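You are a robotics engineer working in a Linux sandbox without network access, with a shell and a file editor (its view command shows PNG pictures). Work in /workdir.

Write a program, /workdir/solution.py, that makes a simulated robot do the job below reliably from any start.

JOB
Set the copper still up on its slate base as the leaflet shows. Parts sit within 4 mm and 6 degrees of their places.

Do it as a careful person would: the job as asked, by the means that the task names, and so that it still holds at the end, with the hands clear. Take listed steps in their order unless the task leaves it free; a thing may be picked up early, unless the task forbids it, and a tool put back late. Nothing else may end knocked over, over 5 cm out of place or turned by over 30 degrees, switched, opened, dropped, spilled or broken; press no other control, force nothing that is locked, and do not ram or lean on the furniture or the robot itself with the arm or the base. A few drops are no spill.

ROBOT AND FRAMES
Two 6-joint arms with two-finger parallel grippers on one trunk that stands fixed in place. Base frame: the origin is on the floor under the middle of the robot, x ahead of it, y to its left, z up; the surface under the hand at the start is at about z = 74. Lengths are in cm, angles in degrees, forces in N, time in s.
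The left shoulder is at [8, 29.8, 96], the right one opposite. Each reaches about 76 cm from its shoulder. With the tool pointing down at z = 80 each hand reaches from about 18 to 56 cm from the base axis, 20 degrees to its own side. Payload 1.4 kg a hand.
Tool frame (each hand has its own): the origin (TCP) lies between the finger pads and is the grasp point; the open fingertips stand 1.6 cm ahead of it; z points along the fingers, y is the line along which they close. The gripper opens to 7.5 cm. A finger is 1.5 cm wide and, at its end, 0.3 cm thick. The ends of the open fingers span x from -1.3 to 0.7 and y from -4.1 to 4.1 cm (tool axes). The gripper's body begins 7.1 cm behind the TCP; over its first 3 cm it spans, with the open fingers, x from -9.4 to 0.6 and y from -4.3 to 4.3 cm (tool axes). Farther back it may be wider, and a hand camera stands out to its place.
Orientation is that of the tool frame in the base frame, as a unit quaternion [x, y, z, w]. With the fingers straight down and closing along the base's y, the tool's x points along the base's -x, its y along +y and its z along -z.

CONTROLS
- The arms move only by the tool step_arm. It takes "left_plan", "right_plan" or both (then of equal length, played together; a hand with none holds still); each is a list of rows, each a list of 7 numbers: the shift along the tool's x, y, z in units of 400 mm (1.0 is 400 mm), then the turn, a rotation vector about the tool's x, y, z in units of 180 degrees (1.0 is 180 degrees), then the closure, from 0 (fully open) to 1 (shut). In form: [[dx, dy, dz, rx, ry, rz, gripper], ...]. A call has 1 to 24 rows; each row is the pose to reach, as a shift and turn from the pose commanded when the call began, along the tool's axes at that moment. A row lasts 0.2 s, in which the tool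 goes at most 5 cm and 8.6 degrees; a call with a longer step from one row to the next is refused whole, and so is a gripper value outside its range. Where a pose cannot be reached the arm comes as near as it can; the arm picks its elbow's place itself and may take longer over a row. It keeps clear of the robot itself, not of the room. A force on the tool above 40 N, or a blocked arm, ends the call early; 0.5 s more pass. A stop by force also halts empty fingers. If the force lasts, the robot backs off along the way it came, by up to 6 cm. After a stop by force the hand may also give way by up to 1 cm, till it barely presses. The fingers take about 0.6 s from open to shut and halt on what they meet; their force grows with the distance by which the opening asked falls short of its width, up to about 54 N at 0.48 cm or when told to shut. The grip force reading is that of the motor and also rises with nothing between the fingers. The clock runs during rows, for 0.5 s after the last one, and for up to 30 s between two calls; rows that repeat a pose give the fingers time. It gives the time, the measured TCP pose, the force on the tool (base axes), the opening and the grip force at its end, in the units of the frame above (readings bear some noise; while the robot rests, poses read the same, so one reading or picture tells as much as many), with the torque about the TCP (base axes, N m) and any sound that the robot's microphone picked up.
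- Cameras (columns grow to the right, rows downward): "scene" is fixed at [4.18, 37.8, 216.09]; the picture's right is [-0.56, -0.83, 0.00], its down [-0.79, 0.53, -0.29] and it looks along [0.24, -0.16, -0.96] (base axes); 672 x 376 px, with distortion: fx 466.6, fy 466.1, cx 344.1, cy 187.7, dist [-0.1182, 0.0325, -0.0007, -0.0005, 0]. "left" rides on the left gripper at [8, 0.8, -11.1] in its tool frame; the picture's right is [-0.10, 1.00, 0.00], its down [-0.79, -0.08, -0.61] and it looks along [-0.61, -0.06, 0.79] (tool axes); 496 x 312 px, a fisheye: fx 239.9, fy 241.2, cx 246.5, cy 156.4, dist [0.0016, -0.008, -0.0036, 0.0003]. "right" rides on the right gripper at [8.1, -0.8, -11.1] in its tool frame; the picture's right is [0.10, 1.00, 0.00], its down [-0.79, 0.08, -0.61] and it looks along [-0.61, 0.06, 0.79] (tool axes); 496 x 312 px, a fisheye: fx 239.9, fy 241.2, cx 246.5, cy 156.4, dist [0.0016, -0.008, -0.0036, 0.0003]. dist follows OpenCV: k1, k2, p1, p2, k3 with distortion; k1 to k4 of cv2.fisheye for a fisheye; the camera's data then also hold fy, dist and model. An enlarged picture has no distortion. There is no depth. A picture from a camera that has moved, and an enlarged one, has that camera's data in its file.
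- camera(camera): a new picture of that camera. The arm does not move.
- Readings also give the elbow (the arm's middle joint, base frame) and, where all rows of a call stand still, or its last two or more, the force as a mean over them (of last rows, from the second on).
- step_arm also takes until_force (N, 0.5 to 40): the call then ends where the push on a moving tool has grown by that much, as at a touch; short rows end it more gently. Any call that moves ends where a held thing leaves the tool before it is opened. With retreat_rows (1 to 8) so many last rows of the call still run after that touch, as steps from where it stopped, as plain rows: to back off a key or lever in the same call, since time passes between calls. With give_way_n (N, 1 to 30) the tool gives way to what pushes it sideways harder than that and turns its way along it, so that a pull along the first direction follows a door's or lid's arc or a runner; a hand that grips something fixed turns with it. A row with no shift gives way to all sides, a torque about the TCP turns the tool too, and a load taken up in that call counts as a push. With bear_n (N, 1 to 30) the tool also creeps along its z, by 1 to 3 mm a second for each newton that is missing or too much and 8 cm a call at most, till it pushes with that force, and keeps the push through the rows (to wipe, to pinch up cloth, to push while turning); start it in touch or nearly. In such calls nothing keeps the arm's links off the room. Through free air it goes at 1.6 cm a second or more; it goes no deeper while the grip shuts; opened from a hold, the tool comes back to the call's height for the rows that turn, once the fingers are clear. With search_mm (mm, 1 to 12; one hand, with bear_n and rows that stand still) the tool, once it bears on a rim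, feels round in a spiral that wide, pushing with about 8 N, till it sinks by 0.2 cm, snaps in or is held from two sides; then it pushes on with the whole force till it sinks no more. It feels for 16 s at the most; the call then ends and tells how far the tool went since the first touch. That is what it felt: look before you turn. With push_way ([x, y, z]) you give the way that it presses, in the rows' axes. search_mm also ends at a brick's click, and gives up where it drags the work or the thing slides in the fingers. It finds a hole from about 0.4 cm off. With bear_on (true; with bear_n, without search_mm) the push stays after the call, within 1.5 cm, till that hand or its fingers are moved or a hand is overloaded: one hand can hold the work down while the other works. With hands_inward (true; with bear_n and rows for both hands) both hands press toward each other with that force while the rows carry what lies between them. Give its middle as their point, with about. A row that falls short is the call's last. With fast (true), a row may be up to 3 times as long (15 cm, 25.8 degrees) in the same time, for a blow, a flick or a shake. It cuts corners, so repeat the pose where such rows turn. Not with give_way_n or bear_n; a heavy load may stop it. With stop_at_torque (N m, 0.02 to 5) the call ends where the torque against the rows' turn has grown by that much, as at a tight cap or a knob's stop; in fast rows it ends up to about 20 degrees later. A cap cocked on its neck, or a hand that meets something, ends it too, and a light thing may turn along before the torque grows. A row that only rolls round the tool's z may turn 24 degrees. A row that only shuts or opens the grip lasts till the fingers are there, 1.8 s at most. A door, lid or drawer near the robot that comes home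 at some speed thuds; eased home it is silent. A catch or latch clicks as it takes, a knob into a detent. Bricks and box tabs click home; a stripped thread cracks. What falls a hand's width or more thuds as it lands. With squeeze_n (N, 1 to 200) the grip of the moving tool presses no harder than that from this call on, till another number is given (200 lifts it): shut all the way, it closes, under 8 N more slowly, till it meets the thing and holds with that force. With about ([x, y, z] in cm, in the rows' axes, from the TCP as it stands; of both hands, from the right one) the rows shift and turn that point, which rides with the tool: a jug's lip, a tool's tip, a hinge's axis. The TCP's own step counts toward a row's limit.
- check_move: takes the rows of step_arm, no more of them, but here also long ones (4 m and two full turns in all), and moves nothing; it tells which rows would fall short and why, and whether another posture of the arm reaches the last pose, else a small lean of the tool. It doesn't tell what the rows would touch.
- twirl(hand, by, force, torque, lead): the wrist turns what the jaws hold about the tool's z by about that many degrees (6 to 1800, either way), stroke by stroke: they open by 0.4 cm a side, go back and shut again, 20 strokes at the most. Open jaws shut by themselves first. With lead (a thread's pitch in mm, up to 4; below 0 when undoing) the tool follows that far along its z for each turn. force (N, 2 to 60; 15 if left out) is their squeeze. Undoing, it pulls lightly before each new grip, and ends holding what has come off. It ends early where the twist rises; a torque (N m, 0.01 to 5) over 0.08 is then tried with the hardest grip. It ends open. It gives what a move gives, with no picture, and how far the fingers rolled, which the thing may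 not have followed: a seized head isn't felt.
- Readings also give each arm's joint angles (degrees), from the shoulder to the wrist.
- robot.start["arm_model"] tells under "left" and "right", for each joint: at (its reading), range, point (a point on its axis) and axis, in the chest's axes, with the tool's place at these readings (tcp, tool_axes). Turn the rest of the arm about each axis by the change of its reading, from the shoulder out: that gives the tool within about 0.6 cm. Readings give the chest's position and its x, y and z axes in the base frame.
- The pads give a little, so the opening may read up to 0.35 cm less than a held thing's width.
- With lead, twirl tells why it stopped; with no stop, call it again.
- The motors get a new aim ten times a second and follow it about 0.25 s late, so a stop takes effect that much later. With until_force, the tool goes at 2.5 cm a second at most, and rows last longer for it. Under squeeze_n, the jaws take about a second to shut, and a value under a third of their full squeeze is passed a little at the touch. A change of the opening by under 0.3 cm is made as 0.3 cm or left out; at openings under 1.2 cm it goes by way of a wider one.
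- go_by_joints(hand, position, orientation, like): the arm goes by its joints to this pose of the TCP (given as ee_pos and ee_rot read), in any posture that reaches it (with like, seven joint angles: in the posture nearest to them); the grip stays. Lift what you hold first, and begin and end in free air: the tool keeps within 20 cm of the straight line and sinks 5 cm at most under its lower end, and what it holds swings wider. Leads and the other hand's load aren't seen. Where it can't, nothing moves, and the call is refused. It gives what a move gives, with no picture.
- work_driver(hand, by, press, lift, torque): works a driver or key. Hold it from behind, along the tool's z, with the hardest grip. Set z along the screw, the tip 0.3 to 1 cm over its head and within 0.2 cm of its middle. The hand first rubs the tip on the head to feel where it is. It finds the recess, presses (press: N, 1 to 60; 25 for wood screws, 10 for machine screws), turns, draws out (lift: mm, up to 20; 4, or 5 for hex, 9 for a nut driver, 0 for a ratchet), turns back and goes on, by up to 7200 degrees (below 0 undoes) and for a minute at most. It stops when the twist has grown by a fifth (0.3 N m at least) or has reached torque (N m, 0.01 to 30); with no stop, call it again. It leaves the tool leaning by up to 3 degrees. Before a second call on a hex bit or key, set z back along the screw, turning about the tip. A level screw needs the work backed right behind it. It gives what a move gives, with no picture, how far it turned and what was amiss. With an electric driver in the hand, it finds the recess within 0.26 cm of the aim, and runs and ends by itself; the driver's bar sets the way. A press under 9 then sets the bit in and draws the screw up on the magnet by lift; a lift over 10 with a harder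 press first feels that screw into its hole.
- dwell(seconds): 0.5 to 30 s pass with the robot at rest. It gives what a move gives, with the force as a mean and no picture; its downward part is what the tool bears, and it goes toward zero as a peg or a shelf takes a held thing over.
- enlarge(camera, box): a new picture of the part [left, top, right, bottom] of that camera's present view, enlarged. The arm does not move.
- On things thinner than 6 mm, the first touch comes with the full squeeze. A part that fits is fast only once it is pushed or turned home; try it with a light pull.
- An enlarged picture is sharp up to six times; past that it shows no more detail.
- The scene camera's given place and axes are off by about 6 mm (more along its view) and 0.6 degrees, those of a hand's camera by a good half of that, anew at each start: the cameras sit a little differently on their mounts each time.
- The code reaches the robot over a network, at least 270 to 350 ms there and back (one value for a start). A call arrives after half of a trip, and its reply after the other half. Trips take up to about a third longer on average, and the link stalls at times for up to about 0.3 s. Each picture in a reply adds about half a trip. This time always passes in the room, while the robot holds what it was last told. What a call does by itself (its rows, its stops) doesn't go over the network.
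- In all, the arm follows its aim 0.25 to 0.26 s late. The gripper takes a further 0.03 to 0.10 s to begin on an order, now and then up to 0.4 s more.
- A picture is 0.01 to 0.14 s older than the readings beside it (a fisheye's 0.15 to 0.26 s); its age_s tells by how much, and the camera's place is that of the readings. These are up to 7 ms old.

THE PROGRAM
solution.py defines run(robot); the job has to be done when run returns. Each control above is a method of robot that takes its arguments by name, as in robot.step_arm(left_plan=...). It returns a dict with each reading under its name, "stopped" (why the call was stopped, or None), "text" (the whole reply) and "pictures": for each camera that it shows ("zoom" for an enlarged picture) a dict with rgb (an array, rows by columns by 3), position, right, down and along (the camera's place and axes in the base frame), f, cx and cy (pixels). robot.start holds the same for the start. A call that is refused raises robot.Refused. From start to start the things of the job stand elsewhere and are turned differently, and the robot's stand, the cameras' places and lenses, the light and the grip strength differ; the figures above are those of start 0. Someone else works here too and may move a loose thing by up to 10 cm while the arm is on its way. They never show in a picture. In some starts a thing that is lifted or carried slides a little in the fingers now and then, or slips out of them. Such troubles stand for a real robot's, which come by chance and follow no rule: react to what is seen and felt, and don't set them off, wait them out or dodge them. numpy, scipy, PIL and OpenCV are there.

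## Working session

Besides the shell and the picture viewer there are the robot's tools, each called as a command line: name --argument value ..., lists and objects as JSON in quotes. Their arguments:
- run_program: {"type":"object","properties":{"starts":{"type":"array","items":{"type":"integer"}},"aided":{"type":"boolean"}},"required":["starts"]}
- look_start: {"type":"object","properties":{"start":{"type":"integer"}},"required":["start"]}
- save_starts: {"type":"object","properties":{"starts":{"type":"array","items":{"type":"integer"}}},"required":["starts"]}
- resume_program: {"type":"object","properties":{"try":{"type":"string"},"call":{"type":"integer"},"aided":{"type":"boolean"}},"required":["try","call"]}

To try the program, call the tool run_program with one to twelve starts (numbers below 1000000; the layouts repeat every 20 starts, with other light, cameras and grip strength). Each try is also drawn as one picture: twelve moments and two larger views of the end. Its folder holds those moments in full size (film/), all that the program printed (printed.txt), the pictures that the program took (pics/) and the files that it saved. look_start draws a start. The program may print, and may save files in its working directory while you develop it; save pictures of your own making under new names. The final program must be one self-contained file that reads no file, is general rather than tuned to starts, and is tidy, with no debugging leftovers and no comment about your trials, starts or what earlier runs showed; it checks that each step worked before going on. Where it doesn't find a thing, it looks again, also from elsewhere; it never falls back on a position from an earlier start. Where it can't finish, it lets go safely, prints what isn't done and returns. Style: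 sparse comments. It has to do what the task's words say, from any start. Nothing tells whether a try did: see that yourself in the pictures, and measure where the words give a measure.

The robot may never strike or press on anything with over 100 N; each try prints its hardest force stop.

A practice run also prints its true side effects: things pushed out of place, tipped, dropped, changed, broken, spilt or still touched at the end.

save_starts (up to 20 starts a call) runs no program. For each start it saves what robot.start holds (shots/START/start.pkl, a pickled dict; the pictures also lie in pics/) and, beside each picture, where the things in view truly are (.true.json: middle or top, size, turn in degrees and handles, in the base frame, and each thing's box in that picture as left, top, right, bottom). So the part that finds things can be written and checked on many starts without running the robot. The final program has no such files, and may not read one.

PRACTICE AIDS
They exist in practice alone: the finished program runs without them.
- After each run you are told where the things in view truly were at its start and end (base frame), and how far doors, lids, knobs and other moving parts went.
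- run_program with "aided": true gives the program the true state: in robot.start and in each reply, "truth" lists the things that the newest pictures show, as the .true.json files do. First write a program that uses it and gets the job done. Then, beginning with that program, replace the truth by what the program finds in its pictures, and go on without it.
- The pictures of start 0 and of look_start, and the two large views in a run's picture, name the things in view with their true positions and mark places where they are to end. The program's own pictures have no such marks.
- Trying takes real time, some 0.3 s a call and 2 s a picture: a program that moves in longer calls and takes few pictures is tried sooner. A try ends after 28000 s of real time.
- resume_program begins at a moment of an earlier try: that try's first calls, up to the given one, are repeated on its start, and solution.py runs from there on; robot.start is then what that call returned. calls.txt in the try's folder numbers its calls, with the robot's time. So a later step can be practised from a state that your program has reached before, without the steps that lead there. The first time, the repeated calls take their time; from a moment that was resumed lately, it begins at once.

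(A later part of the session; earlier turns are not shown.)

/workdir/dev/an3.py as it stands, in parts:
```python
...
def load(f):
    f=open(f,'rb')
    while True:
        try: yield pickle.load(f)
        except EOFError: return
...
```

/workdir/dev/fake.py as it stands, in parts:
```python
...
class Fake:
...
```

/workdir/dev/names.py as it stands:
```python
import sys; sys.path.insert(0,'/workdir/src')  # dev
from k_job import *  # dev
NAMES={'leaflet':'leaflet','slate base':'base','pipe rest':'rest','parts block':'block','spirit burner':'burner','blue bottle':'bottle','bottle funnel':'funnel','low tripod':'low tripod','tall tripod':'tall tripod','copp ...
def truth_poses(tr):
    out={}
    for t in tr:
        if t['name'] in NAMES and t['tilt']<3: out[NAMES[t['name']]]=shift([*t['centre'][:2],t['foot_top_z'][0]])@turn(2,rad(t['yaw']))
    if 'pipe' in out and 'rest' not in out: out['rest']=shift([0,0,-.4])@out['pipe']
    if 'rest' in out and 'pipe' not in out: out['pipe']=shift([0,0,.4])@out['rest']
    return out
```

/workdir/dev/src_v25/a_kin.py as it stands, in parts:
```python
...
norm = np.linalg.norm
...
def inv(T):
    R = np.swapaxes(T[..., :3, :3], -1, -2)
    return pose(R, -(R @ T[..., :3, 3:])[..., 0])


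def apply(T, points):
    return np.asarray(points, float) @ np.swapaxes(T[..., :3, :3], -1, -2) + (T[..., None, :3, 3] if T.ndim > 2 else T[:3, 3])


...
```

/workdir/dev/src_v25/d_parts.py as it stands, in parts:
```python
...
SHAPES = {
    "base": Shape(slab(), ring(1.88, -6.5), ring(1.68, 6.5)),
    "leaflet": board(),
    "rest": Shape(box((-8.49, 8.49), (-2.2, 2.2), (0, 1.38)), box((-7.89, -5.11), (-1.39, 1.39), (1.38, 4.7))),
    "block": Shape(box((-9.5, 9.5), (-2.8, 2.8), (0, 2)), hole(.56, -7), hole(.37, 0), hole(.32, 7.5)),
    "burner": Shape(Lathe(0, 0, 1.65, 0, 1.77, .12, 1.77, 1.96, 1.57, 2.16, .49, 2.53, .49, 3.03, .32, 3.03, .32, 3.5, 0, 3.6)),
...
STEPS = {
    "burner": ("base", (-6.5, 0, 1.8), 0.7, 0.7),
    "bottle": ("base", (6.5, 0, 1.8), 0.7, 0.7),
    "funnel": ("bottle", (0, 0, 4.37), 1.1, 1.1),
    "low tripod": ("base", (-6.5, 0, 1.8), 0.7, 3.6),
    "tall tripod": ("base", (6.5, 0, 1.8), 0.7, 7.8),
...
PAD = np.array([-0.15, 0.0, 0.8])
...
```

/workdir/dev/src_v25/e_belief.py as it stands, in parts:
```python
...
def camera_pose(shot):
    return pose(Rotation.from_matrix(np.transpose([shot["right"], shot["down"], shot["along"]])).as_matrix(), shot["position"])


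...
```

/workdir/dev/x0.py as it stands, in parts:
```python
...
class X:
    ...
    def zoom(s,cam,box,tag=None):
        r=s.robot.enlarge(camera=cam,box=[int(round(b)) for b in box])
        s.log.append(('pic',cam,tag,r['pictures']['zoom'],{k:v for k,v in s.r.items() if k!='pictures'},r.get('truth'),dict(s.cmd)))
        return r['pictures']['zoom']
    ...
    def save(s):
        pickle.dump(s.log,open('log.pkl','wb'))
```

run_program --starts '[130,131,132,133,134,135,136,137,138,139]' --aided false

```text
start 130: the program ran to its end; ended at 1118 s after 549 calls; force stops 0; side effects: none; picture: runs/026_start130/film.png
truly, at the start (base frame, cm): slate base middle [53.7, 9.8, 75.2], turned 177.0 degrees; spirit burner middle [31.8, 27.0, 75.8], turned 167.0 degrees; low tripod middle [41.6, 39.0, 76.7], turned 163.0 degrees; copper pot middle [41.9, 27.0, 77.3], turned 132.0 degrees; steam plate middle [51.2, 55.3, 75.3], turned 100.0 degrees; copper column middle [31.6, 56.0, 76.9], turned 163.0 degrees; lavender basket middle [60.7, 36.9, 76.2], turned 100.0 degrees; copper dome middle [57.1, 26.3, 76.9], turned -157.0 degrees; blue bottle middle [41.6, -8.5, 76.7], turned 14.0 degrees; bottle funnel middle [46.5, -35.3, 75.6], turned -177.0 degrees; tall tripod middle [61.7, -4.9, 78.9], turned 126.0 degrees; cooling bucket middle [54.5, -14.2, 77.5], turned 75.0 degrees; cooling coil middle [59.6, -23.1, 78.9], turned 59.0 degrees; swan-neck pipe middle [33.0, -3.7, 78.0], turned -74.0 degrees; dial thermometer middle [55.5, -29.7, 75.3], turned -175.0 degrees; pipe rest middle [33.0, -3.7, 76.3], turned -74.0 degrees
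truly, at the end (base frame, cm): slate base middle [53.7, 9.8, 75.2], turned 177.0 degrees; spirit burner middle [60.2, 9.5, 77.6], turned 175.0 degrees; low tripod middle [60.2, 9.6, 78.5], turned 177.0 degrees; copper pot middle [60.2, 9.5, 83.8], turned 170.0 degrees; steam plate middle [60.3, 9.4, 87.1], turned 14.0 degrees; copper column middle [60.2, 9.5, 89.2], turned 31.0 degrees; lavender basket middle [60.2, 9.4, 91.1], turned 58.0 degrees; copper dome middle [60.2, 9.4, 94.2], turned 152.0 degrees; blue bottle middle [47.3, 10.1, 78.5], turned 102.0 degrees; bottle funnel middle [47.3, 10.1, 81.8], turned -178.0 degrees; tall tripod middle [47.2, 10.2, 80.7], turned 177.0 degrees; cooling bucket middle [47.3, 10.2, 88.4], turned 122.0 degrees; cooling coil middle [47.3, 10.2, 88.9], turned 85.0 degrees; swan-neck pipe middle [53.8, 9.8, 96.4], turned 177.0 degrees; dial thermometer middle [60.3, 9.4, 99.9], turned 30.0 degrees; parts block middle [34.0, -25.0, 75.0], turned -90.0 degrees
The still is set up.

start 131: the program ran to its end; ended at 1081 s after 504 calls; force stops 0; side effects: none; picture: runs/026_start131/film.png
truly, at the start (base frame, cm): slate base middle [55.7, 5.8, 75.2], turned 1.0 degrees; spirit burner middle [42.0, 22.7, 75.8], turned 155.0 degrees; low tripod middle [48.0, 57.4, 76.7], turned -61.0 degrees; copper pot middle [48.1, 34.4, 77.3], turned -23.0 degrees; steam plate middle [41.0, 47.9, 75.3], turned 116.0 degrees; copper column middle [63.2, 49.5, 76.9], turned 161.0 degrees; lavender basket middle [57.8, 21.2, 76.2], turned 62.0 degrees; copper dome middle [30.7, 38.7, 76.9], turned -20.0 degrees; blue bottle middle [29.4, -29.3, 76.7], turned 38.0 degrees; bottle funnel middle [50.5, -22.2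, 75.6], turned -126.0 degrees; tall tripod middle [73.0, -30.5, 78.9], turned -72.0 degrees; cooling bucket middle [60.9, -11.1, 77.5], turned 34.0 degrees; cooling coil middle [51.2, -9.6, 76.3], turned 98.0 degrees; swan-neck pipe middle [35.7, 6.6, 78.0], turned -102.0 degrees; dial thermometer middle [29.4, -8.2, 75.3], turned 143.0 degrees; parts block middle [40.9, -15.5, 75.0], turned -82.0 degrees
truly, at the end (base frame, cm): slate base middle [55.7, 5.8, 75.2], turned 1.0 degrees; spirit burner middle [49.1, 5.7, 77.6], turned 36.0 degrees; low tripod middle [49.1, 5.6, 78.5], turned -118.0 degrees; copper pot middle [49.1, 5.6, 83.8], turned -101.0 degrees; steam plate middle [49.0, 5.5, 87.1], turned 7.0 degrees; copper column middle [49.1, 5.5, 89.2], turned 92.0 degrees; lavender basket middle [49.0, 5.5, 91.1], turned 14.0 degrees; copper dome middle [49.0, 5.5, 94.2], turned -138.0 degrees; blue bottle middle [62.3, 5.9, 78.5], turned 78.0 degrees; bottle funnel middle [62.3, 5.9, 81.8], turned -125.0 degrees; tall tripod middle [62.1, 5.8, 80.7], turned 2.0 degrees; cooling bucket middle [62.1, 5.9, 88.4], turned 37.0 degrees; cooling coil middle [62.1, 5.8, 88.9], turned 93.0 degrees; swan-neck pipe middle [55.6, 5.6, 96.4], turned 2.0 degrees; dial thermometer middle [49.1, 5.5, 99.9], turned -156.0 degrees
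The still is set up.

start 132: the program ran to its end; ended at 1034 s after 508 calls; force stops 0; side effects: none; picture: runs/026_start132/film.png
truly, at the start (base frame, cm): slate base middle [52.6, 18.4, 75.2], turned -85.0 degrees; spirit burner middle [24.3, 21.5, 75.8], turned -133.0 degrees; low tripod middle [51.4, 59.6, 76.7], turned -161.0 degrees; copper pot middle [52.8, 42.1, 77.3], turned 71.0 degrees; steam plate middle [37.5, 60.2, 75.3], turned -126.0 degrees; copper column middle [39.5, 50.1, 76.9], turned -18.0 degrees; lavender basket middle [31.9, 36.1, 76.2], turned -143.0 degrees; copper dome middle [26.5, 57.9, 76.9], turned -45.0 degrees; blue bottle middle [52.0, -4.6, 76.7], turned 85.0 degrees; bottle funnel middle [69.8, -1.0, 75.6], turned 97.0 degrees; tall tripod middle [51.7, -26.8, 78.9], turned -76.0 degrees; cooling bucket middle [60.1, -1.8, 77.5], turned 5.0 degrees; cooling coil middle [31.4, -28.1, 78.9], turned 45.0 degrees; swan-neck pipe middle [32.4, 10.1, 78.0], turned -93.0 degrees; dial thermometer middle [43.9, -1.1, 75.3], turned 158.0 degrees; parts block middle [29.0, -10.0, 75.0], turned -90.0 degrees
truly, at the end (base frame, cm): slate base middle [52.6, 18.4, 75.2], turned -85.0 degrees; spirit burner middle [52.0, 24.9, 77.6], turned -108.0 degrees; low tripod middle [52.0, 24.9, 78.5], turned 155.0 degrees; copper pot middle [52.1, 24.9, 83.8], turned 75.0 degrees; steam plate middle [52.0, 24.9, 87.1], turned -122.0 degrees; copper column middle [52.1, 24.8, 89.2], turned 7.0 degrees; lavender basket middle [52.1, 24.8, 91.1], turned -68.0 degrees; copper dome middle [52.0, 24.9, 94.2], turned -160.0 degrees; blue bottle middle [53.1, 11.9, 78.5], turned 69.0 degrees; bottle funnel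 middle [53.1, 11.8, 81.8], turned 121.0 degrees; tall tripod middle [53.1, 11.9, 80.7], turned -85.0 degrees; cooling bucket middle [53.0, 11.9, 88.4], turned 49.0 degrees; cooling coil middle [53.0, 11.9, 88.9], turned 85.0 degrees; swan-neck pipe middle [52.6, 18.4, 96.4], turned -86.0 degrees; dial thermometer middle [52.1, 24.9, 99.9], turned 142.0 degrees; red sieve middle [40.5, -75.5, 75.3], turned -90.0 degrees
The still is set up.

start 133: the program ran to its end; ended at 1188 s after 564 calls; force stops 0; side effects: none; picture: runs/026_start133/film.png
truly, at the start (base frame, cm): slate base middle [60.3, -0.6, 75.2], turned 6.0 degrees; spirit burner middle [48.9, 55.7, 75.8], turned 77.0 degrees; low tripod middle [45.9, 43.0, 76.7], turned 127.0 degrees; copper pot middle [36.8, 23.9, 77.3], turned 109.0 degrees; steam plate middle [59.7, 27.4, 75.3], turned -107.0 degrees; copper column middle [33.8, 42.3, 76.9], turned 125.0 degrees; lavender basket middle [63.5, 42.6, 76.2], turned 172.0 degrees; copper dome middle [50.3, 21.2, 76.9], turned -79.0 degrees; blue bottle middle [64.2, -21.2, 76.7], turned 178.0 degrees; bottle funnel middle [50.9, -30.5, 75.6], turned -38.0 degrees; tall tripod middle [45.3, -14.8, 78.9], turned 157.0 degrees; cooling bucket middle [30.7, -8.7, 77.5], turned -68.0 degrees; cooling coil middle [51.1, -45.0, 78.9], turned -93.0 degrees; swan-neck pipe middle [40.2, 4.1, 78.0], turned -99.0 degrees; dial thermometer middle [67.1, -30.6, 75.3], turned -102.0 degrees; parts block middle [34.0, -25.0, 75.0], turned -90.0 degrees
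truly, at the end (base frame, cm): slate base middle [60.3, -0.6, 75.2], turned 6.0 degrees; spirit burner middle [53.7, -1.3, 77.6], turned 42.0 degrees; low tripod middle [53.8, -1.3, 78.5], turned 127.0 degrees; copper pot middle [53.7, -1.2, 83.8], turned 26.0 degrees; copper column middle [53.7, -1.2, 89.2], turned 131.0 degrees; lavender basket middle [53.8, -1.3, 91.1], turned 129.0 degrees; copper dome middle [53.8, -1.2, 94.2], turned -134.0 degrees; blue bottle middle [66.7, 0.2, 78.5], turned -166.0 degrees; bottle funnel middle [66.8, 0.2, 81.8], turned -42.0 degrees; tall tripod middle [66.8, 0.2, 80.7], turned 127.0 degrees; cooling bucket middle [66.8, 0.1, 88.4], turned -22.0 degrees; cooling coil middle [66.8, 0.0, 88.9], turned -87.0 degrees; swan-neck pipe middle [60.3, -0.6, 96.4], turned 6.0 degrees; dial thermometer middle [53.9, -1.2, 99.9], turned -89.0 degrees; parts block middle [34.0, -25.0, 75.0], turned -90.0 degrees
The still is set up.

start 134: the program ran to its end; ended at 1309 s after 632 calls; force stops 0; side effects: none; picture: runs/026_start134/film.png
truly, at the start (base frame, cm): slate base middle [64.2, -1.7, 75.2], turned 86.0 degrees; spirit burner middle [52.8, 57.1, 75.8], turned 37.0 degrees; low tripod middle [46.6, 28.2, 76.7], turned 72.0 degrees; copper pot middle [61.9, 54.0, 77.3], turned 179.0 degrees; steam plate middle [37.9, 49.1, 75.3], turned 79.0 degrees; copper column middle [36.3, 34.4, 76.9], turned 171.0 degrees; lavender basket middle [49.3, 5.8, 76.2], turned -106.0 degrees; copper dome middle [54.5, 38.3, 76.9], turned -35.0 degrees; blue bottle middle [77.0, -23.9, 76.7], turned 51.0 degrees; bottle funnel middle [58.7, -29.1, 75.6], turned -165.0 degrees; tall tripod middle [47.9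, -12.5, 78.9], turned 102.0 degrees; cooling bucket middle [34.3, -41.3, 77.5], turned 28.0 degrees; cooling coil middle [48.4, -30.8, 78.9], turned -94.0 degrees; swan-neck pipe middle [41.3, 8.7, 78.0], turned -96.0 degrees; dial thermometer middle [56.3, -20.1, 75.3], turned -1.0 degrees; parts block middle [39.0, -25.0, 75.0], turned -90.0 degrees
truly, at the end (base frame, cm): slate base middle [64.2, -1.7, 75.2], turned 86.0 degrees; spirit burner middle [63.7, -8.2, 77.6], turned 2.0 degrees; low tripod middle [63.7, -8.1, 78.5], turned 87.0 degrees; copper pot middle [63.8, -8.2, 83.8], turned 102.0 degrees; steam plate middle [63.8, -8.1, 87.1], turned 13.0 degrees; copper column middle [63.8, -8.2, 89.2], turned 136.0 degrees; lavender basket middle [63.8, -8.3, 91.1], turned -161.0 degrees; copper dome middle [63.8, -8.2, 94.2], turned -10.0 degrees; blue bottle middle [64.6, 4.8, 78.5], turned 86.0 degrees; bottle funnel middle [64.6, 4.7, 81.8], turned 151.0 degrees; tall tripod middle [64.7, 4.9, 80.7], turned 86.0 degrees; cooling bucket middle [64.8, 4.9, 88.4], turned 14.0 degrees; cooling coil middle [64.7, 4.9, 88.9], turned -101.0 degrees; swan-neck pipe middle [64.3, -1.7, 96.4], turned 86.0 degrees; dial thermometer middle [63.8, -8.2, 99.9], turned -26.0 degrees; parts block middle [39.0, -25.0, 75.0], turned -90.0 degrees
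The still is set up.

start 135: the program ran to its end; ended at 1309 s after 619 calls; force stops 0; side effects: none; picture: runs/026_start135/film.png
truly, at the start (base frame, cm): slate base middle [66.6, -0.9, 75.2], turned -27.0 degrees; spirit burner middle [44.8, 24.6, 75.8], turned -164.0 degrees; low tripod middle [53.5, 19.4, 76.7], turned 19.0 degrees; copper pot middle [62.7, 34.1, 77.3], turned -165.0 degrees; steam plate middle [48.3, 38.0, 75.3], turned 136.0 degrees; copper column middle [27.4, 40.3, 76.9], turned 54.0 degrees; lavender basket middle [38.1, 30.9, 76.2], turned -97.0 degrees; copper dome middle [45.9, 57.3, 76.9], turned 111.0 degrees; blue bottle middle [29.7, -7.0, 76.7], turned 86.0 degrees; bottle funnel middle [32.1, -1.5, 75.6], turned 82.0 degrees; tall tripod middle [56.6, -25.5, 78.9], turned 140.0 degrees; cooling bucket middle [45.9, -20.3, 77.5], turned -49.0 degrees; cooling coil middle [67.1, -17.2, 78.9], turned 145.0 degrees; swan-neck pipe middle [34.3, 10.6, 78.0], turned -121.0 degrees; dial thermometer middle [26.5, -24.6, 75.3], turned -6.0 degrees; parts block middle [34.0, -20.0, 75.0], turned -90.0 degrees
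truly, at the end (base frame, cm): slate base middle [63.9, -0.1, 75.2], turned -25.0 degrees; spirit burner middle [58.1, 2.6, 77.6], turned -130.0 degrees; low tripod middle [58.0, 2.6, 78.5], turned -22.0 degrees; steam plate middle [58.1, 2.6, 87.1], turned 29.0 degrees; copper column middle [58.1, 2.6, 89.2], turned -62.0 degrees; lavender basket middle [58.2, 2.6, 91.1], turned -73.0 degrees; copper dome middle [58.0, 2.6, 94.2], turned 25.0 degrees; blue bottle middle [69.9, -2.8, 78.5], turned 11.0 degrees; bottle funnel middle [70.0, -2.8, 81.8], turned 47.0 degrees; tall tripod middle [69.7, -2.9, 80.7], turned 95.0 degrees; cooling bucket middle [69.6, -2.9, 88.4], turned -85.0 degrees; cooling coil middle [69.6, -2.9, 88.9], turned 126.0 degrees; swan-neck pipe middle [63.8, -0.1, 96.4], turned -26.0 degrees; dial thermometer middle [58.0, 2.7, 99.9], turned 47.0 degrees; parts block middle [34.0, -20.0, 75.0], turned -90.0 degrees
The still is set up.

start 136: the program ran to its end; ended at 1163 s after 569 calls; force stops 0; side effects: none; picture: runs/026_start136/film.png
truly, at the start (base frame, cm): slate base middle [58.7, 2.7, 75.2], turned -91.0 degrees; spirit burner middle [47.0, 34.8, 75.8], turned -73.0 degrees; low tripod middle [60.2, 43.8, 76.7], turned -141.0 degrees; copper pot middle [62.5, 27.2, 77.3], turned -145.0 degrees; steam plate middle [38.1, 44.7, 75.3], turned -44.0 degrees; copper column middle [33.8, 29.9, 76.9], turned -97.0 degrees; lavender basket middle [51.1, 27.2, 76.2], turned -164.0 degrees; copper dome middle [50.9, 45.6, 76.9], turned 5.0 degrees; blue bottle middle [45.8, -31.1, 76.7], turned -53.0 degrees; bottle funnel middle [38.7, 1.7, 75.6], turned -99.0 degrees; tall tripod middle [74.5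, -12.6, 78.9], turned -16.0 degrees; cooling bucket middle [57.6, -40.6, 77.5], turned -51.0 degrees; cooling coil middle [48.2, -16.9, 78.9], turned 122.0 degrees; swan-neck pipe middle [38.7, 15.9, 78.0], turned -56.0 degrees; dial thermometer middle [57.9, -25.5, 75.3], turned 101.0 degrees; parts block middle [39.0, -25.0, 75.0], turned -90.0 degrees
truly, at the end (base frame, cm): slate base middle [58.7, 2.7, 75.2], turned -91.0 degrees; spirit burner middle [58.8, 9.2, 77.6], turned -53.0 degrees; low tripod middle [58.8, 9.2, 78.5], turned 150.0 degrees; copper pot middle [58.8, 9.2, 83.8], turned -166.0 degrees; steam plate middle [58.8, 9.1, 87.1], turned -47.0 degrees; copper column middle [58.8, 9.2, 89.2], turned -47.0 degrees; copper dome middle [58.7, 9.3, 94.2], turned -65.0 degrees; blue bottle middle [58.6, -3.8, 78.5], turned -72.0 degrees; bottle funnel middle [58.6, -3.8, 81.8], turned -90.0 degrees; tall tripod middle [58.7, -3.8, 80.7], turned 30.0 degrees; cooling bucket middle [58.8, -3.7, 88.4], turned 8.0 degrees; cooling coil middle [58.8, -3.7, 88.9], turned 90.0 degrees; swan-neck pipe middle [58.7, 2.7, 96.4], turned -90.0 degrees; dial thermometer middle [58.7, 9.2, 99.9], turned -179.0 degrees; parts block middle [39.0, -25.0, 75.0], turned -90.0 degrees
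The still is set up.

start 137: the program ran to its end; ended at 1154 s after 527 calls; force stops 0; side effects: none; picture: runs/026_start137/film.png
truly, at the start (base frame, cm): slate base middle [50.4, 8.2, 75.2], turned 94.0 degrees; spirit burner middle [50.9, 43.5, 75.8], turned -177.0 degrees; low tripod middle [59.4, 54.7, 76.7], turned 111.0 degrees; copper pot middle [61.7, 36.6, 77.3], turned -107.0 degrees; steam plate middle [30.8, 26.4, 75.3], turned 176.0 degrees; copper column middle [35.4, 41.5, 76.9], turned 131.0 degrees; lavender basket middle [46.8, 35.2, 76.2], turned 136.0 degrees; copper dome middle [43.5, 57.7, 76.9], turned 68.0 degrees; blue bottle middle [45.5, -32.5, 76.7], turned 76.0 degrees; bottle funnel middle [37.1, -35.2, 75.6], turned -22.0 degrees; tall tripod middle [61.1, -18.8, 78.9], turned -95.0 degrees; cooling bucket middle [42.8, -24.6, 77.5], turned 71.0 degrees; cooling coil middle [44.6, -13.4, 78.9], turned -151.0 degrees; swan-neck pipe middle [35.2, 12.9, 78.0], turned -94.0 degrees; dial thermometer middle [74.7, -1.6, 75.3], turned -14.0 degrees; parts block middle [34.0, -15.0, 75.0], turned -90.0 degrees
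truly, at the end (base frame, cm): slate base middle [50.4, 8.2, 75.2], turned 94.0 degrees; spirit burner middle [50.8, 1.7, 77.6], turned 147.0 degrees; low tripod middle [50.8, 1.7, 78.5], turned 95.0 degrees; copper pot middle [50.8, 1.6, 83.8], turned -152.0 degrees; steam plate middle [50.9, 1.6, 87.1], turned -138.0 degrees; copper column middle [50.7, 1.6, 89.2], turned 6.0 degrees; copper dome middle [50.7, 1.7, 94.2], turned -36.0 degrees; blue bottle middle [49.9, 14.6, 78.5], turned 70.0 degrees; tall tripod middle [50.0, 14.7, 80.7], turned -25.0 degrees; cooling bucket middle [50.0, 14.8, 88.4], turned 57.0 degrees; cooling coil middle [50.0, 14.8, 88.9], turned -115.0 degrees; swan-neck pipe middle [50.4, 8.2, 96.4], turned 93.0 degrees; dial thermometer middle [50.8, 1.7, 99.9], turned -12.0 degrees
The still is set up.

start 138: the program ran to its end; ended at 1065 s after 505 calls; force stops 0; side effects: none; picture: runs/026_start138/film.png
truly, at the start (base frame, cm): slate base middle [56.4, 4.3, 75.2], turned 179.0 degrees; spirit burner middle [39.4, 47.6, 75.8], turned -77.0 degrees; low tripod middle [31.3, 50.6, 76.7], turned 61.0 degrees; copper pot middle [54.3, 35.4, 77.3], turned -108.0 degrees; steam plate middle [32.6, 37.4, 75.3], turned -85.0 degrees; copper column middle [42.7, 23.2, 76.9], turned -96.0 degrees; lavender basket middle [53.9, 24.0, 76.2], turned 160.0 degrees; copper dome middle [54.6, 46.6, 76.9], turned -63.0 degrees; blue bottle middle [37.9, -0.9, 76.7], turned -68.0 degrees; bottle funnel middle [33.8, -41.9, 75.6], turned -156.0 degrees; tall tripod middle [48.3, -40.7, 78.9], turned 95.0 degrees; cooling bucket middle [68.0, -8.5, 77.5], turned -167.0 degrees; cooling coil middle [44.3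, -16.0, 78.9], turned -12.0 degrees; swan-neck pipe middle [31.5, 8.4, 78.0], turned -89.0 degrees; dial thermometer middle [31.6, -9.0, 75.3], turned -159.0 degrees; parts block middle [34.0, -25.0, 75.0], turned -90.0 degrees
truly, at the end (base frame, cm): slate base middle [56.4, 4.3, 75.2], turned 179.0 degrees; spirit burner middle [62.9, 4.1, 77.6], turned -78.0 degrees; low tripod middle [62.9, 4.2, 78.5], turned -61.0 degrees; copper pot middle [63.0, 4.2, 83.8], turned -108.0 degrees; steam plate middle [63.0, 4.2, 87.1], turned 145.0 degrees; copper column middle [62.9, 4.2, 89.2], turned -66.0 degrees; copper dome middle [63.0, 4.2, 94.2], turned -133.0 degrees; blue bottle middle [49.8, 4.5, 78.5], turned -89.0 degrees; bottle funnel middle [49.9, 4.6, 81.8], turned -27.0 degrees; tall tripod middle [49.9, 4.5, 80.7], turned 178.0 degrees; cooling bucket middle [50.0, 4.6, 88.4], turned -148.0 degrees; cooling coil middle [50.0, 4.5, 88.9], turned 26.0 degrees; swan-neck pipe middle [56.4, 4.4, 96.4], turned 179.0 degrees; dial thermometer middle [62.9, 4.2, 99.9], turned -121.0 degrees; parts block middle [34.0, -25.0, 75.0], turned -90.0 degrees
The still is set up.

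start 139: the program ran to its end; ended at 1112 s after 514 calls; force stops 0; side effects: none; picture: runs/026_start139/film.png
truly, at the start (base frame, cm): slate base middle [60.3, 2.7, 75.2], turned -70.0 degrees; spirit burner middle [54.4, 38.9, 75.8], turned -139.0 degrees; low tripod middle [45.0, 29.2, 76.7], turned 112.0 degrees; copper pot middle [58.8, 25.2, 77.3], turned 68.0 degrees; steam plate middle [33.8, 9.5, 75.3], turned 172.0 degrees; copper column middle [36.5, 42.6, 76.9], turned 17.0 degrees; lavender basket middle [41.5, 9.4, 76.2], turned 149.0 degrees; copper dome middle [56.3, 51.8, 76.9], turned 139.0 degrees; blue bottle middle [55.0, -15.9, 76.7], turned 174.0 degrees; bottle funnel middle [45.6, -5.4, 75.6], turned -118.0 degrees; tall tripod middle [60.9, -24.6, 78.9], turned -125.0 degrees; cooling bucket middle [74.7, -16.5, 77.5], turned 99.0 degrees; cooling coil middle [43.1, -45.9, 78.9], turned -18.0 degrees; swan-neck pipe middle [36.6, -4.3, 78.0], turned -76.0 degrees; dial thermometer middle [51.6, -33.9, 75.3], turned 25.0 degrees; pipe rest middle [36.6, -4.3, 76.3], turned -76.0 degrees
truly, at the end (base frame, cm): slate base middle [60.3, 2.7, 75.2], turned -70.0 degrees; spirit burner middle [58.1, 8.8, 77.6], turned -169.0 degrees; low tripod middle [58.0, 8.8, 78.5], turned 51.0 degrees; copper pot middle [58.1, 8.8, 83.8], turned 58.0 degrees; steam plate middle [58.0, 8.8, 87.1], turned -118.0 degrees; copper column middle [58.0, 8.8, 89.2], turned -83.0 degrees; lavender basket middle [58.1, 8.8, 91.1], turned -161.0 degrees; copper dome middle [58.0, 8.8, 94.2], turned 99.0 degrees; blue bottle middle [62.6, -3.4, 78.5], turned -127.0 degrees; bottle funnel middle [62.6, -3.5, 81.8], turned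 160.0 degrees; tall tripod middle [62.5, -3.4, 80.7], turned -69.0 degrees; cooling bucket middle [62.6, -3.5, 88.4], turned 118.0 degrees; cooling coil middle [62.6, -3.5, 88.9], turned -6.0 degrees; swan-neck pipe middle [60.3, 2.7, 96.4], turned -69.0 degrees; dial thermometer middle [57.9, 8.8, 99.9], turned 154.0 degrees; parts block middle [39.0, -25.0, 75.0], turned -90.0 degrees
The still is set up.
```

```bash
cd /workdir/runs; ls 026_start134 026_start134/film | head -30 | tr '\n' ' '; echo; sed -n '1,3p;200,203p' 026_start134/calls.txt | cut -c1-260; for d in 025_start* 026_start*; do echo -n "$d: "; grep -iE "stopp|thud|left the|slip|refus|sound|click" $d/calls.txt | cut -c1-110 | head -4 | tr '\n' '|'; echo; done | cut -c1-330; cmp /workdir/solution.py /workdir/dev/final_v25.py && echo same
```

```text
026_start134: calls.txt film film.png pics printed.txt solution.py  026_start134/film: 00_0s.png 01_38s.png 02_87s.png 03_131s.png 04_216s.png 05_299s.png 06_462s.png 07_645s.png 08_804s.png 09_941s.png 10_1163s.png 11_1309s.png 
1 2.9 s step_arm
2 3.2 s enlarge
3 6.5 s step_arm
200 443.4 s step_arm
201 443.8 s enlarge
202 446.3 s step_arm
203 446.7 s enlarge
025_start120: 
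025_start121: 
025_start122: 
025_start123: 
025_start124: 
025_start125: 
025_start126: 
025_start127: 
025_start128: 
025_start129: 
026_start130: 
026_start131: 
026_start132: 
026_start133: 
026_start134: 
026_start135: 
026_start136: 
026_start137: 
026_start138: 
026_start139: 
same
```

```bash
cd /workdir/dev; ls ../runs/026_start134/pics | head -4; cat > seq.py <<'E'
from fake import *
import glob,json,os
for d in sorted(glob.glob('/workdir/runs/02[56]_start*')):
    k=int(d.split('start')[1]); r=Fake(k%20); TR=truth_poses(r.start['truth'])
    out=[]; last=None
    for f in sorted(glob.glob(d+'/pics/*.json'),key=lambda f:int(os.path.basename(f).split('_')[0])):
        if 'zoom' not in f or 'true' in f: continue
        j=json.load(open(f)); C=camera_pose(j); n=int(os.path.basename(f).split('_')[0])
        p=apply(C@inv(r.mount['left']),PAD)
        B=apply(inv(TR['base']),p)
        if abs(B[0])<14 and abs(B[1])<8+3*(k%20==8): lab='B'
        elif p[2]<86:
            c={t:norm((apply(T,SHAPES[t].middle)-p)[:2])-(5*(t=='pipe')) for t,T in TR.items() if t in STEPS}
            t=min(c,key=c.get); lab=t.replace(' tripod','').replace('steam ','')[:4] if c[t]<2.5 else '?'
        else: lab='^'
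        if out and out[-1][0]==lab: out[-1][1]+=1
        else: out.append([lab,1,n])
    s=[(l if l not in '^?' else f'{l}{c}@{n}') for l,c,n in out[1:] if not (l=='^' and c<3) and l!='B']
    s=[a for a,b in zip(s,[None]+s) if a!=b]
    print(k,' '.join(s))
E
python3 seq.py | cut -c1-260
```

```text
000_left.json
000_left.png
000_right.json
000_right.png
120 ^12@11 burn bott funn low tall pot buck plat coil colu bask dome pipe ther
121 burn bott funn low tall pot buck plat coil colu bask dome pipe ther
122 ^5@42 burn bott funn low tall pot buck plat ^4@354 coil colu bask dome pipe ^3@497 pipe ther
123 ^4@38 burn bott funn low tall pot buck plat coil colu bask dome pipe ther
124 burn bott funn low tall pot buck ?1@329 funn plat coil colu bask dome pipe ther ?12@639
125 burn bott funn low tall pot buck plat coil colu bask dome pipe ther
126 burn bott funn low ?12@169 tall pot ^3@276 ?14@284 ?3@324 buck plat ?12@411 coil colu bask dome pipe ther pipe ?1@715 pipe
127 ^3@35 burn bott funn low tall pot buck plat ^7@335 coil colu bask dome pipe ther
128 ^11@17 burn bott funn low tall pot buck plat coil colu bask dome pipe ther
129 ?1@42 burn bott funn ?3@160 ther low tall pot buck plat coil colu bask dome pipe ther
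130 ^11@11 burn bott funn low tall pot buck plat coil colu bask dome pipe ther pipe
131 burn bott funn low tall pot buck plat ?5@358 colu bask dome pipe ther
132 burn bott buck ?4@133 funn low tall pot ?6@300 plat coil colu bask dome pipe ther
133 burn bott funn low tall pot buck plat coil colu bask dome pipe ther
134 burn ?1@88 ^3@94 bott funn low tall ?4@270 buck plat ?10@367 coil colu bask dome pipe ?13@601 ther
135 burn ?1@110 ?1@113 ?1@116 ?1@120 ?1@125 bott funn low tall pot buck plat ^3@394 coil colu bask dome pipe ?12@580 ther
136 burn bott ?4@112 funn low tall pot buck plat coil colu bask dome pipe ther ?4@577 pipe ?2@587 pipe
137 ^8@32 burn bott funn low tall pot buck plat coil colu bask dome pipe ?2@520 ther ^3@542 ?5@549
138 burn bott funn low tall pot buck plat coil colu bask dome pipe ther
139 pipe ^7@17 burn bott funn low tall pot buck plat ^3@345 coil colu bask dome pipe ther pipe
```

```bash
cd /workdir/dev; rm -f a.png; python3 - <<'E'
import glob,os
from PIL import Image,ImageDraw
rows=[('025_start124',[325,329,333,639]),('025_start129',[152,160,166,172]),('026_start134',[262,270,276,601]),('026_start135',[100,106,110,116]),('026_start135',[125,133,580,600]),('026_start136',[100,106,112,118])]
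W=205; im=Image.new('RGB',(8*W,3*W))
for i,(d,ns) in enumerate(rows):
    fs={int(os.path.basename(f).split('_')[0]):f for f in glob.glob(f'/workdir/runs/{d}/pics/*zoom.png')}
    for j,n in enumerate(ns):
        m=min(fs,key=lambda k:abs(k-n)); p=Image.open(fs[m]); p.thumbnail((W,W)); ImageDraw.Draw(p).text((3,3),f'{d[-3:]}:{m}',fill=(255,0,255))
        im.paste(p,((i%2*4+j)*W,i//2*W))
im.save('a.png')
E
```

```text
(no output)
```

View /workdir/dev/a.png

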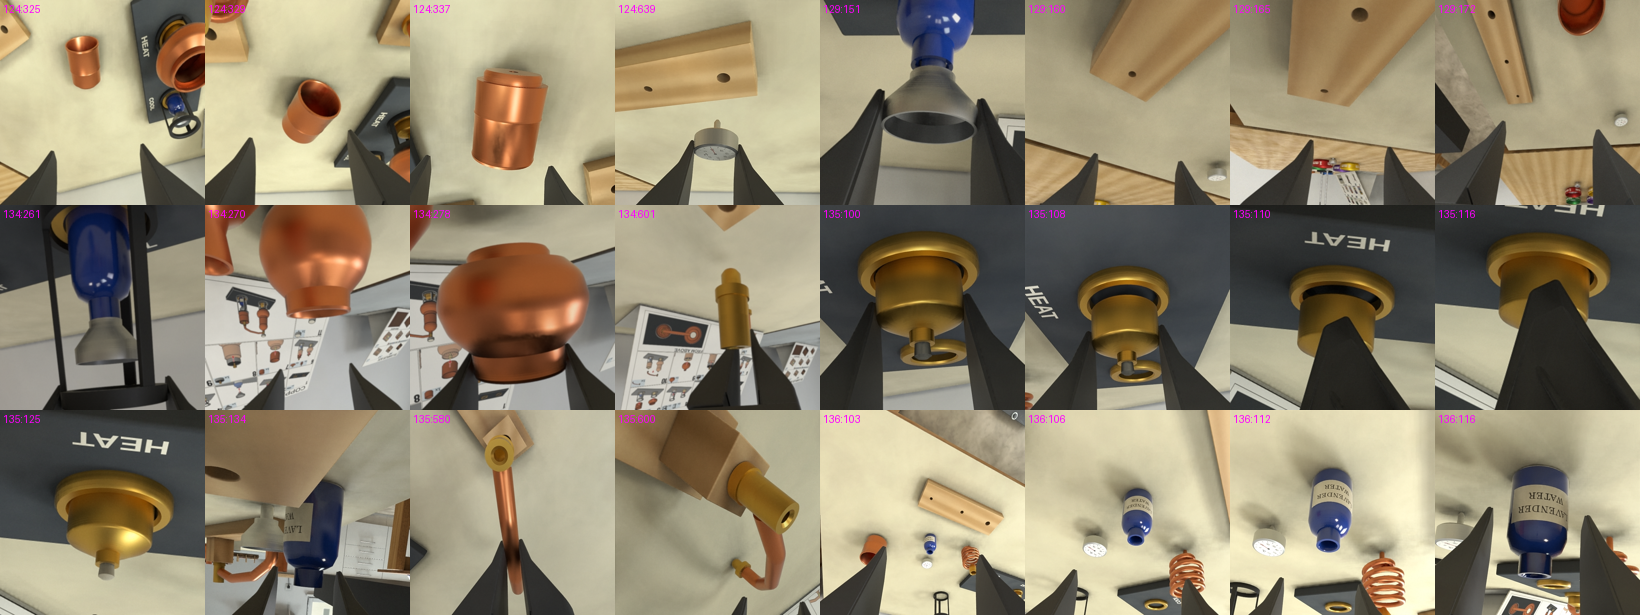

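```bash
cd /workdir/dev; rm -f a.png; python3 - <<'E'
import glob,os
from PIL import Image,ImageDraw
rows=[('025_start124',305,325),('025_start129',153,190),('026_start134',82,104),('025_start126',270,330),('025_start126',690,725),('026_start137',515,560)]
W=165; im=Image.new('RGB',(8*W,len(rows)*W))
for i,(d,a,b) in enumerate(rows):
    fs={int(os.path.basename(f).split('_')[0]):f for f in glob.glob(f'/workdir/runs/{d}/pics/*zoom.png')}
    ks=sorted(k for k in fs if a<=k<=b); ks=ks if len(ks)<=8 else [ks[round(t*(len(ks)-1)/7)] for t in range(8)]
    for j,m in enumerate(ks):
        p=Image.open(fs[m]); p.thumbnail((W,W)); ImageDraw.Draw(p).text((3,3),f'{d[-3:]}:{m}',fill=(255,0,255))
        im.paste(p,(j*W,i*W))
im.save('a.png')
E
```

```text
(no output)
```

View /workdir/dev/a.png

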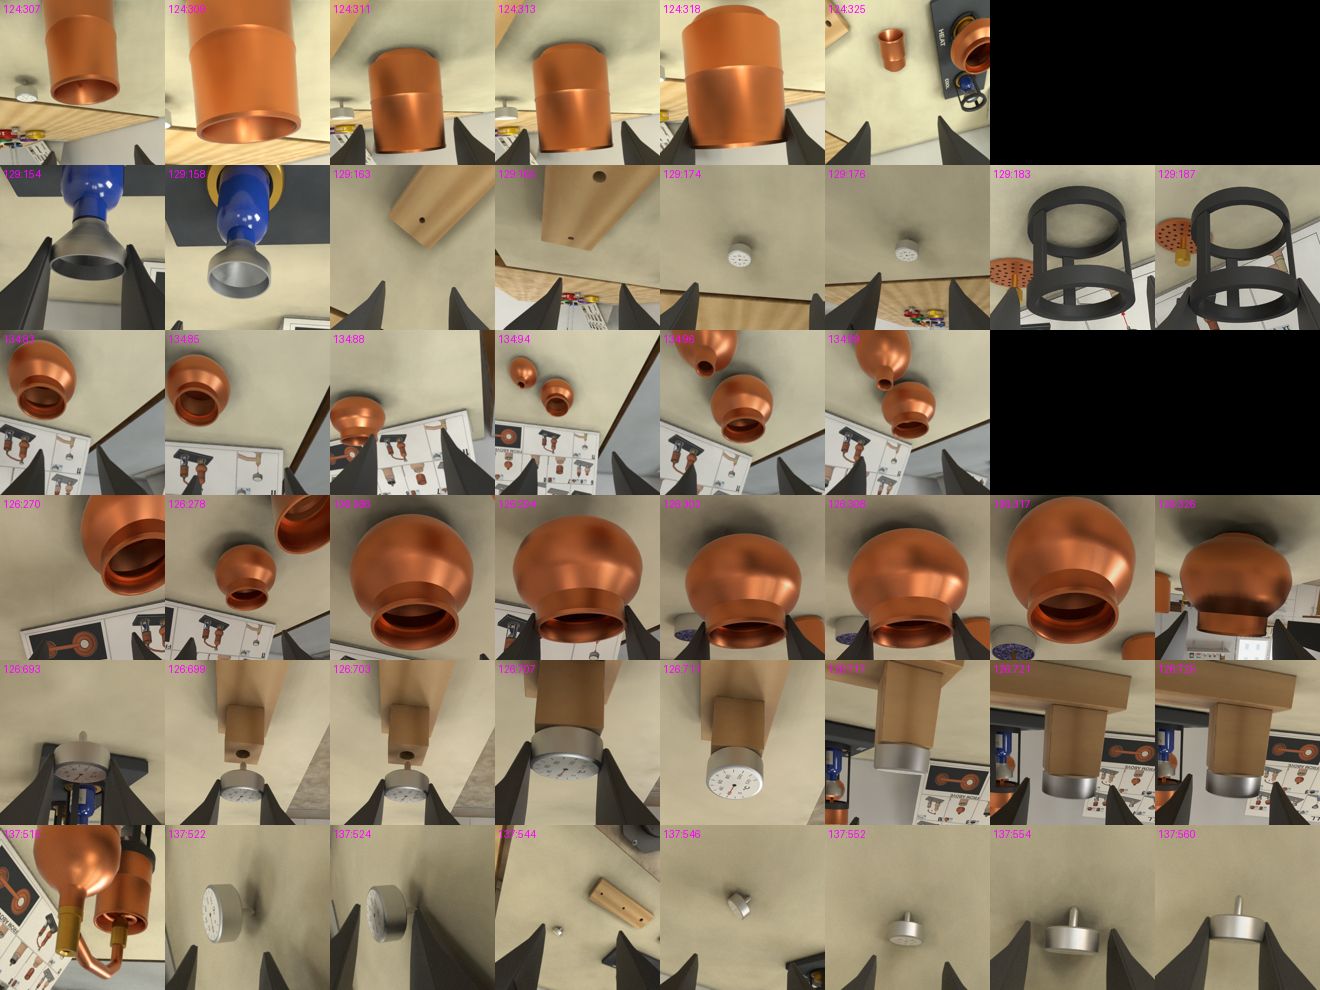

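```bash
python3 - <<'E'
import numpy as np
# start: base x y yaw | dome | thermometer | funnel | bucket | coil | pipe x y yaw
D='''120 53.5 6.7 143 58.9 2.9 58.8 2.8 48.3 10.6 48.4 10.6 48.4 10.5 53.6 6.7 144
121 58.5 4.8 -93 58.8 11.3 58.9 11.3 58.2 -1.8 58.2 -1.7 58.2 -1.6 58.6 4.9 -93
122 51.0 -6.7 -92 51.1 -0.3 51.0 -0.4 50.7 -13.2 50.7 -13.3 50.7 -13.3 50.9 -6.8 -92
123 47.7 -7.2 171 54.2 -8.4 54.3 -8.4 41.3 -6.1 41.4 -6.2 41.4 -6.2 47.8 -7.3 170
124 59.5 15.3 -7 53.0 16.0 53.1 16.1 66.0 14.4 66.0 14.4 66.0 14.5 59.5 15.3 -7
125 63.7 7.9 -100 64.9 14.3 65.0 14.5 62.6 1.5 62.8 1.6 62.9 1.6 63.9 8.0 -99
126 66.7 -12.9 161 72.9 -15.2 72.9 -15.2 60.6 -10.8 60.7 -10.8 60.7 -10.7 66.8 -13.0 160
127 52.9 2.6 -71 50.9 8.7 51.0 8.8 55.0 -3.7 55.0 -3.6 55.0 -3.6 53.0 2.6 -72
128 65.4 -3.9 -13 59.1 -2.5 59.0 -2.5 71.7 -5.4 71.8 -5.4 71.8 -5.4 65.4 -3.9 -13
129 43.2 -1.3 -81 42.2 5.0 42.3 5.0 44.3 -7.7 44.2 -7.7 44.3 -7.8 43.3 -1.4 -81
130 53.7 9.8 177 60.2 9.4 60.3 9.4 47.3 10.1 47.3 10.2 47.3 10.2 53.8 9.8 177
131 55.7 5.8 1 49.0 5.5 49.1 5.5 62.3 5.9 62.1 5.9 62.1 5.8 55.6 5.6 2
132 52.6 18.4 -85 52.0 24.9 52.1 24.9 53.1 11.8 53.0 11.9 53.0 11.9 52.6 18.4 -86
133 60.3 -0.6 6 53.8 -1.2 53.9 -1.2 66.8 0.2 66.8 0.1 66.8 0.0 60.3 -0.6 6
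134 64.2 -1.7 86 63.8 -8.2 63.8 -8.2 64.6 4.7 64.8 4.9 64.7 4.9 64.3 -1.7 86
135 63.9 -0.1 -25 58.0 2.6 58.0 2.7 70.0 -2.8 69.6 -2.9 69.6 -2.9 63.8 -0.1 -26
136 58.7 2.7 -91 58.7 9.3 58.7 9.2 58.6 -3.8 58.8 -3.7 58.8 -3.7 58.7 2.7 -90
137 50.4 8.2 94 50.7 1.7 50.8 1.7 nan nan 50.0 14.8 50.0 14.8 50.4 8.2 93
138 56.4 4.3 179 63.0 4.2 62.9 4.2 49.9 4.6 50.0 4.6 50.0 4.5 56.4 4.4 179
139 60.3 2.7 -70 58.0 8.8 57.9 8.8 62.6 -3.5 62.6 -3.5 62.6 -3.5 60.3 2.7 -69'''
A=np.array([l.split() for l in D.splitlines()],float)
b=A[:,1:3]; u=np.c_[np.cos(np.radians(A[:,3])),np.sin(np.radians(A[:,3]))]
for n,i,s in (('dome',4,-1),('thermometer',6,-1),('funnel',8,1),('bucket',10,1),('coil',12,1),('pipe',14,0)):
    d=10*np.linalg.norm(A[:,i:i+2]-b-6.5*s*u,axis=1); print(n,'mean %.1f max %.1f mm at %d'%(np.nanmean(d),np.nanmax(d),A[np.nanargmax(d),0]))
print('pipe yaw',np.abs(A[:,16]-A[:,3]).max())
E
cd /workdir; cmp solution.py runs/026_start139/solution.py && cmp solution.py runs/025_start120/solution.py && echo "solution.py is the tried file"; grep -nE "open\(|truth|note\(|HOOK|pickle|# dev" solution.py
```

```text
dome mean 1.2 max 2.7 mm at 131
thermometer mean 1.3 max 3.0 mm at 122
funnel mean 1.0 max 2.1 mm at 135
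bucket mean 1.3 max 2.5 mm at 125
coil mean 1.4 max 3.4 mm at 125
pipe mean 0.9 max 2.2 mm at 131
pipe yaw 1.0
solution.py is the tried file
```

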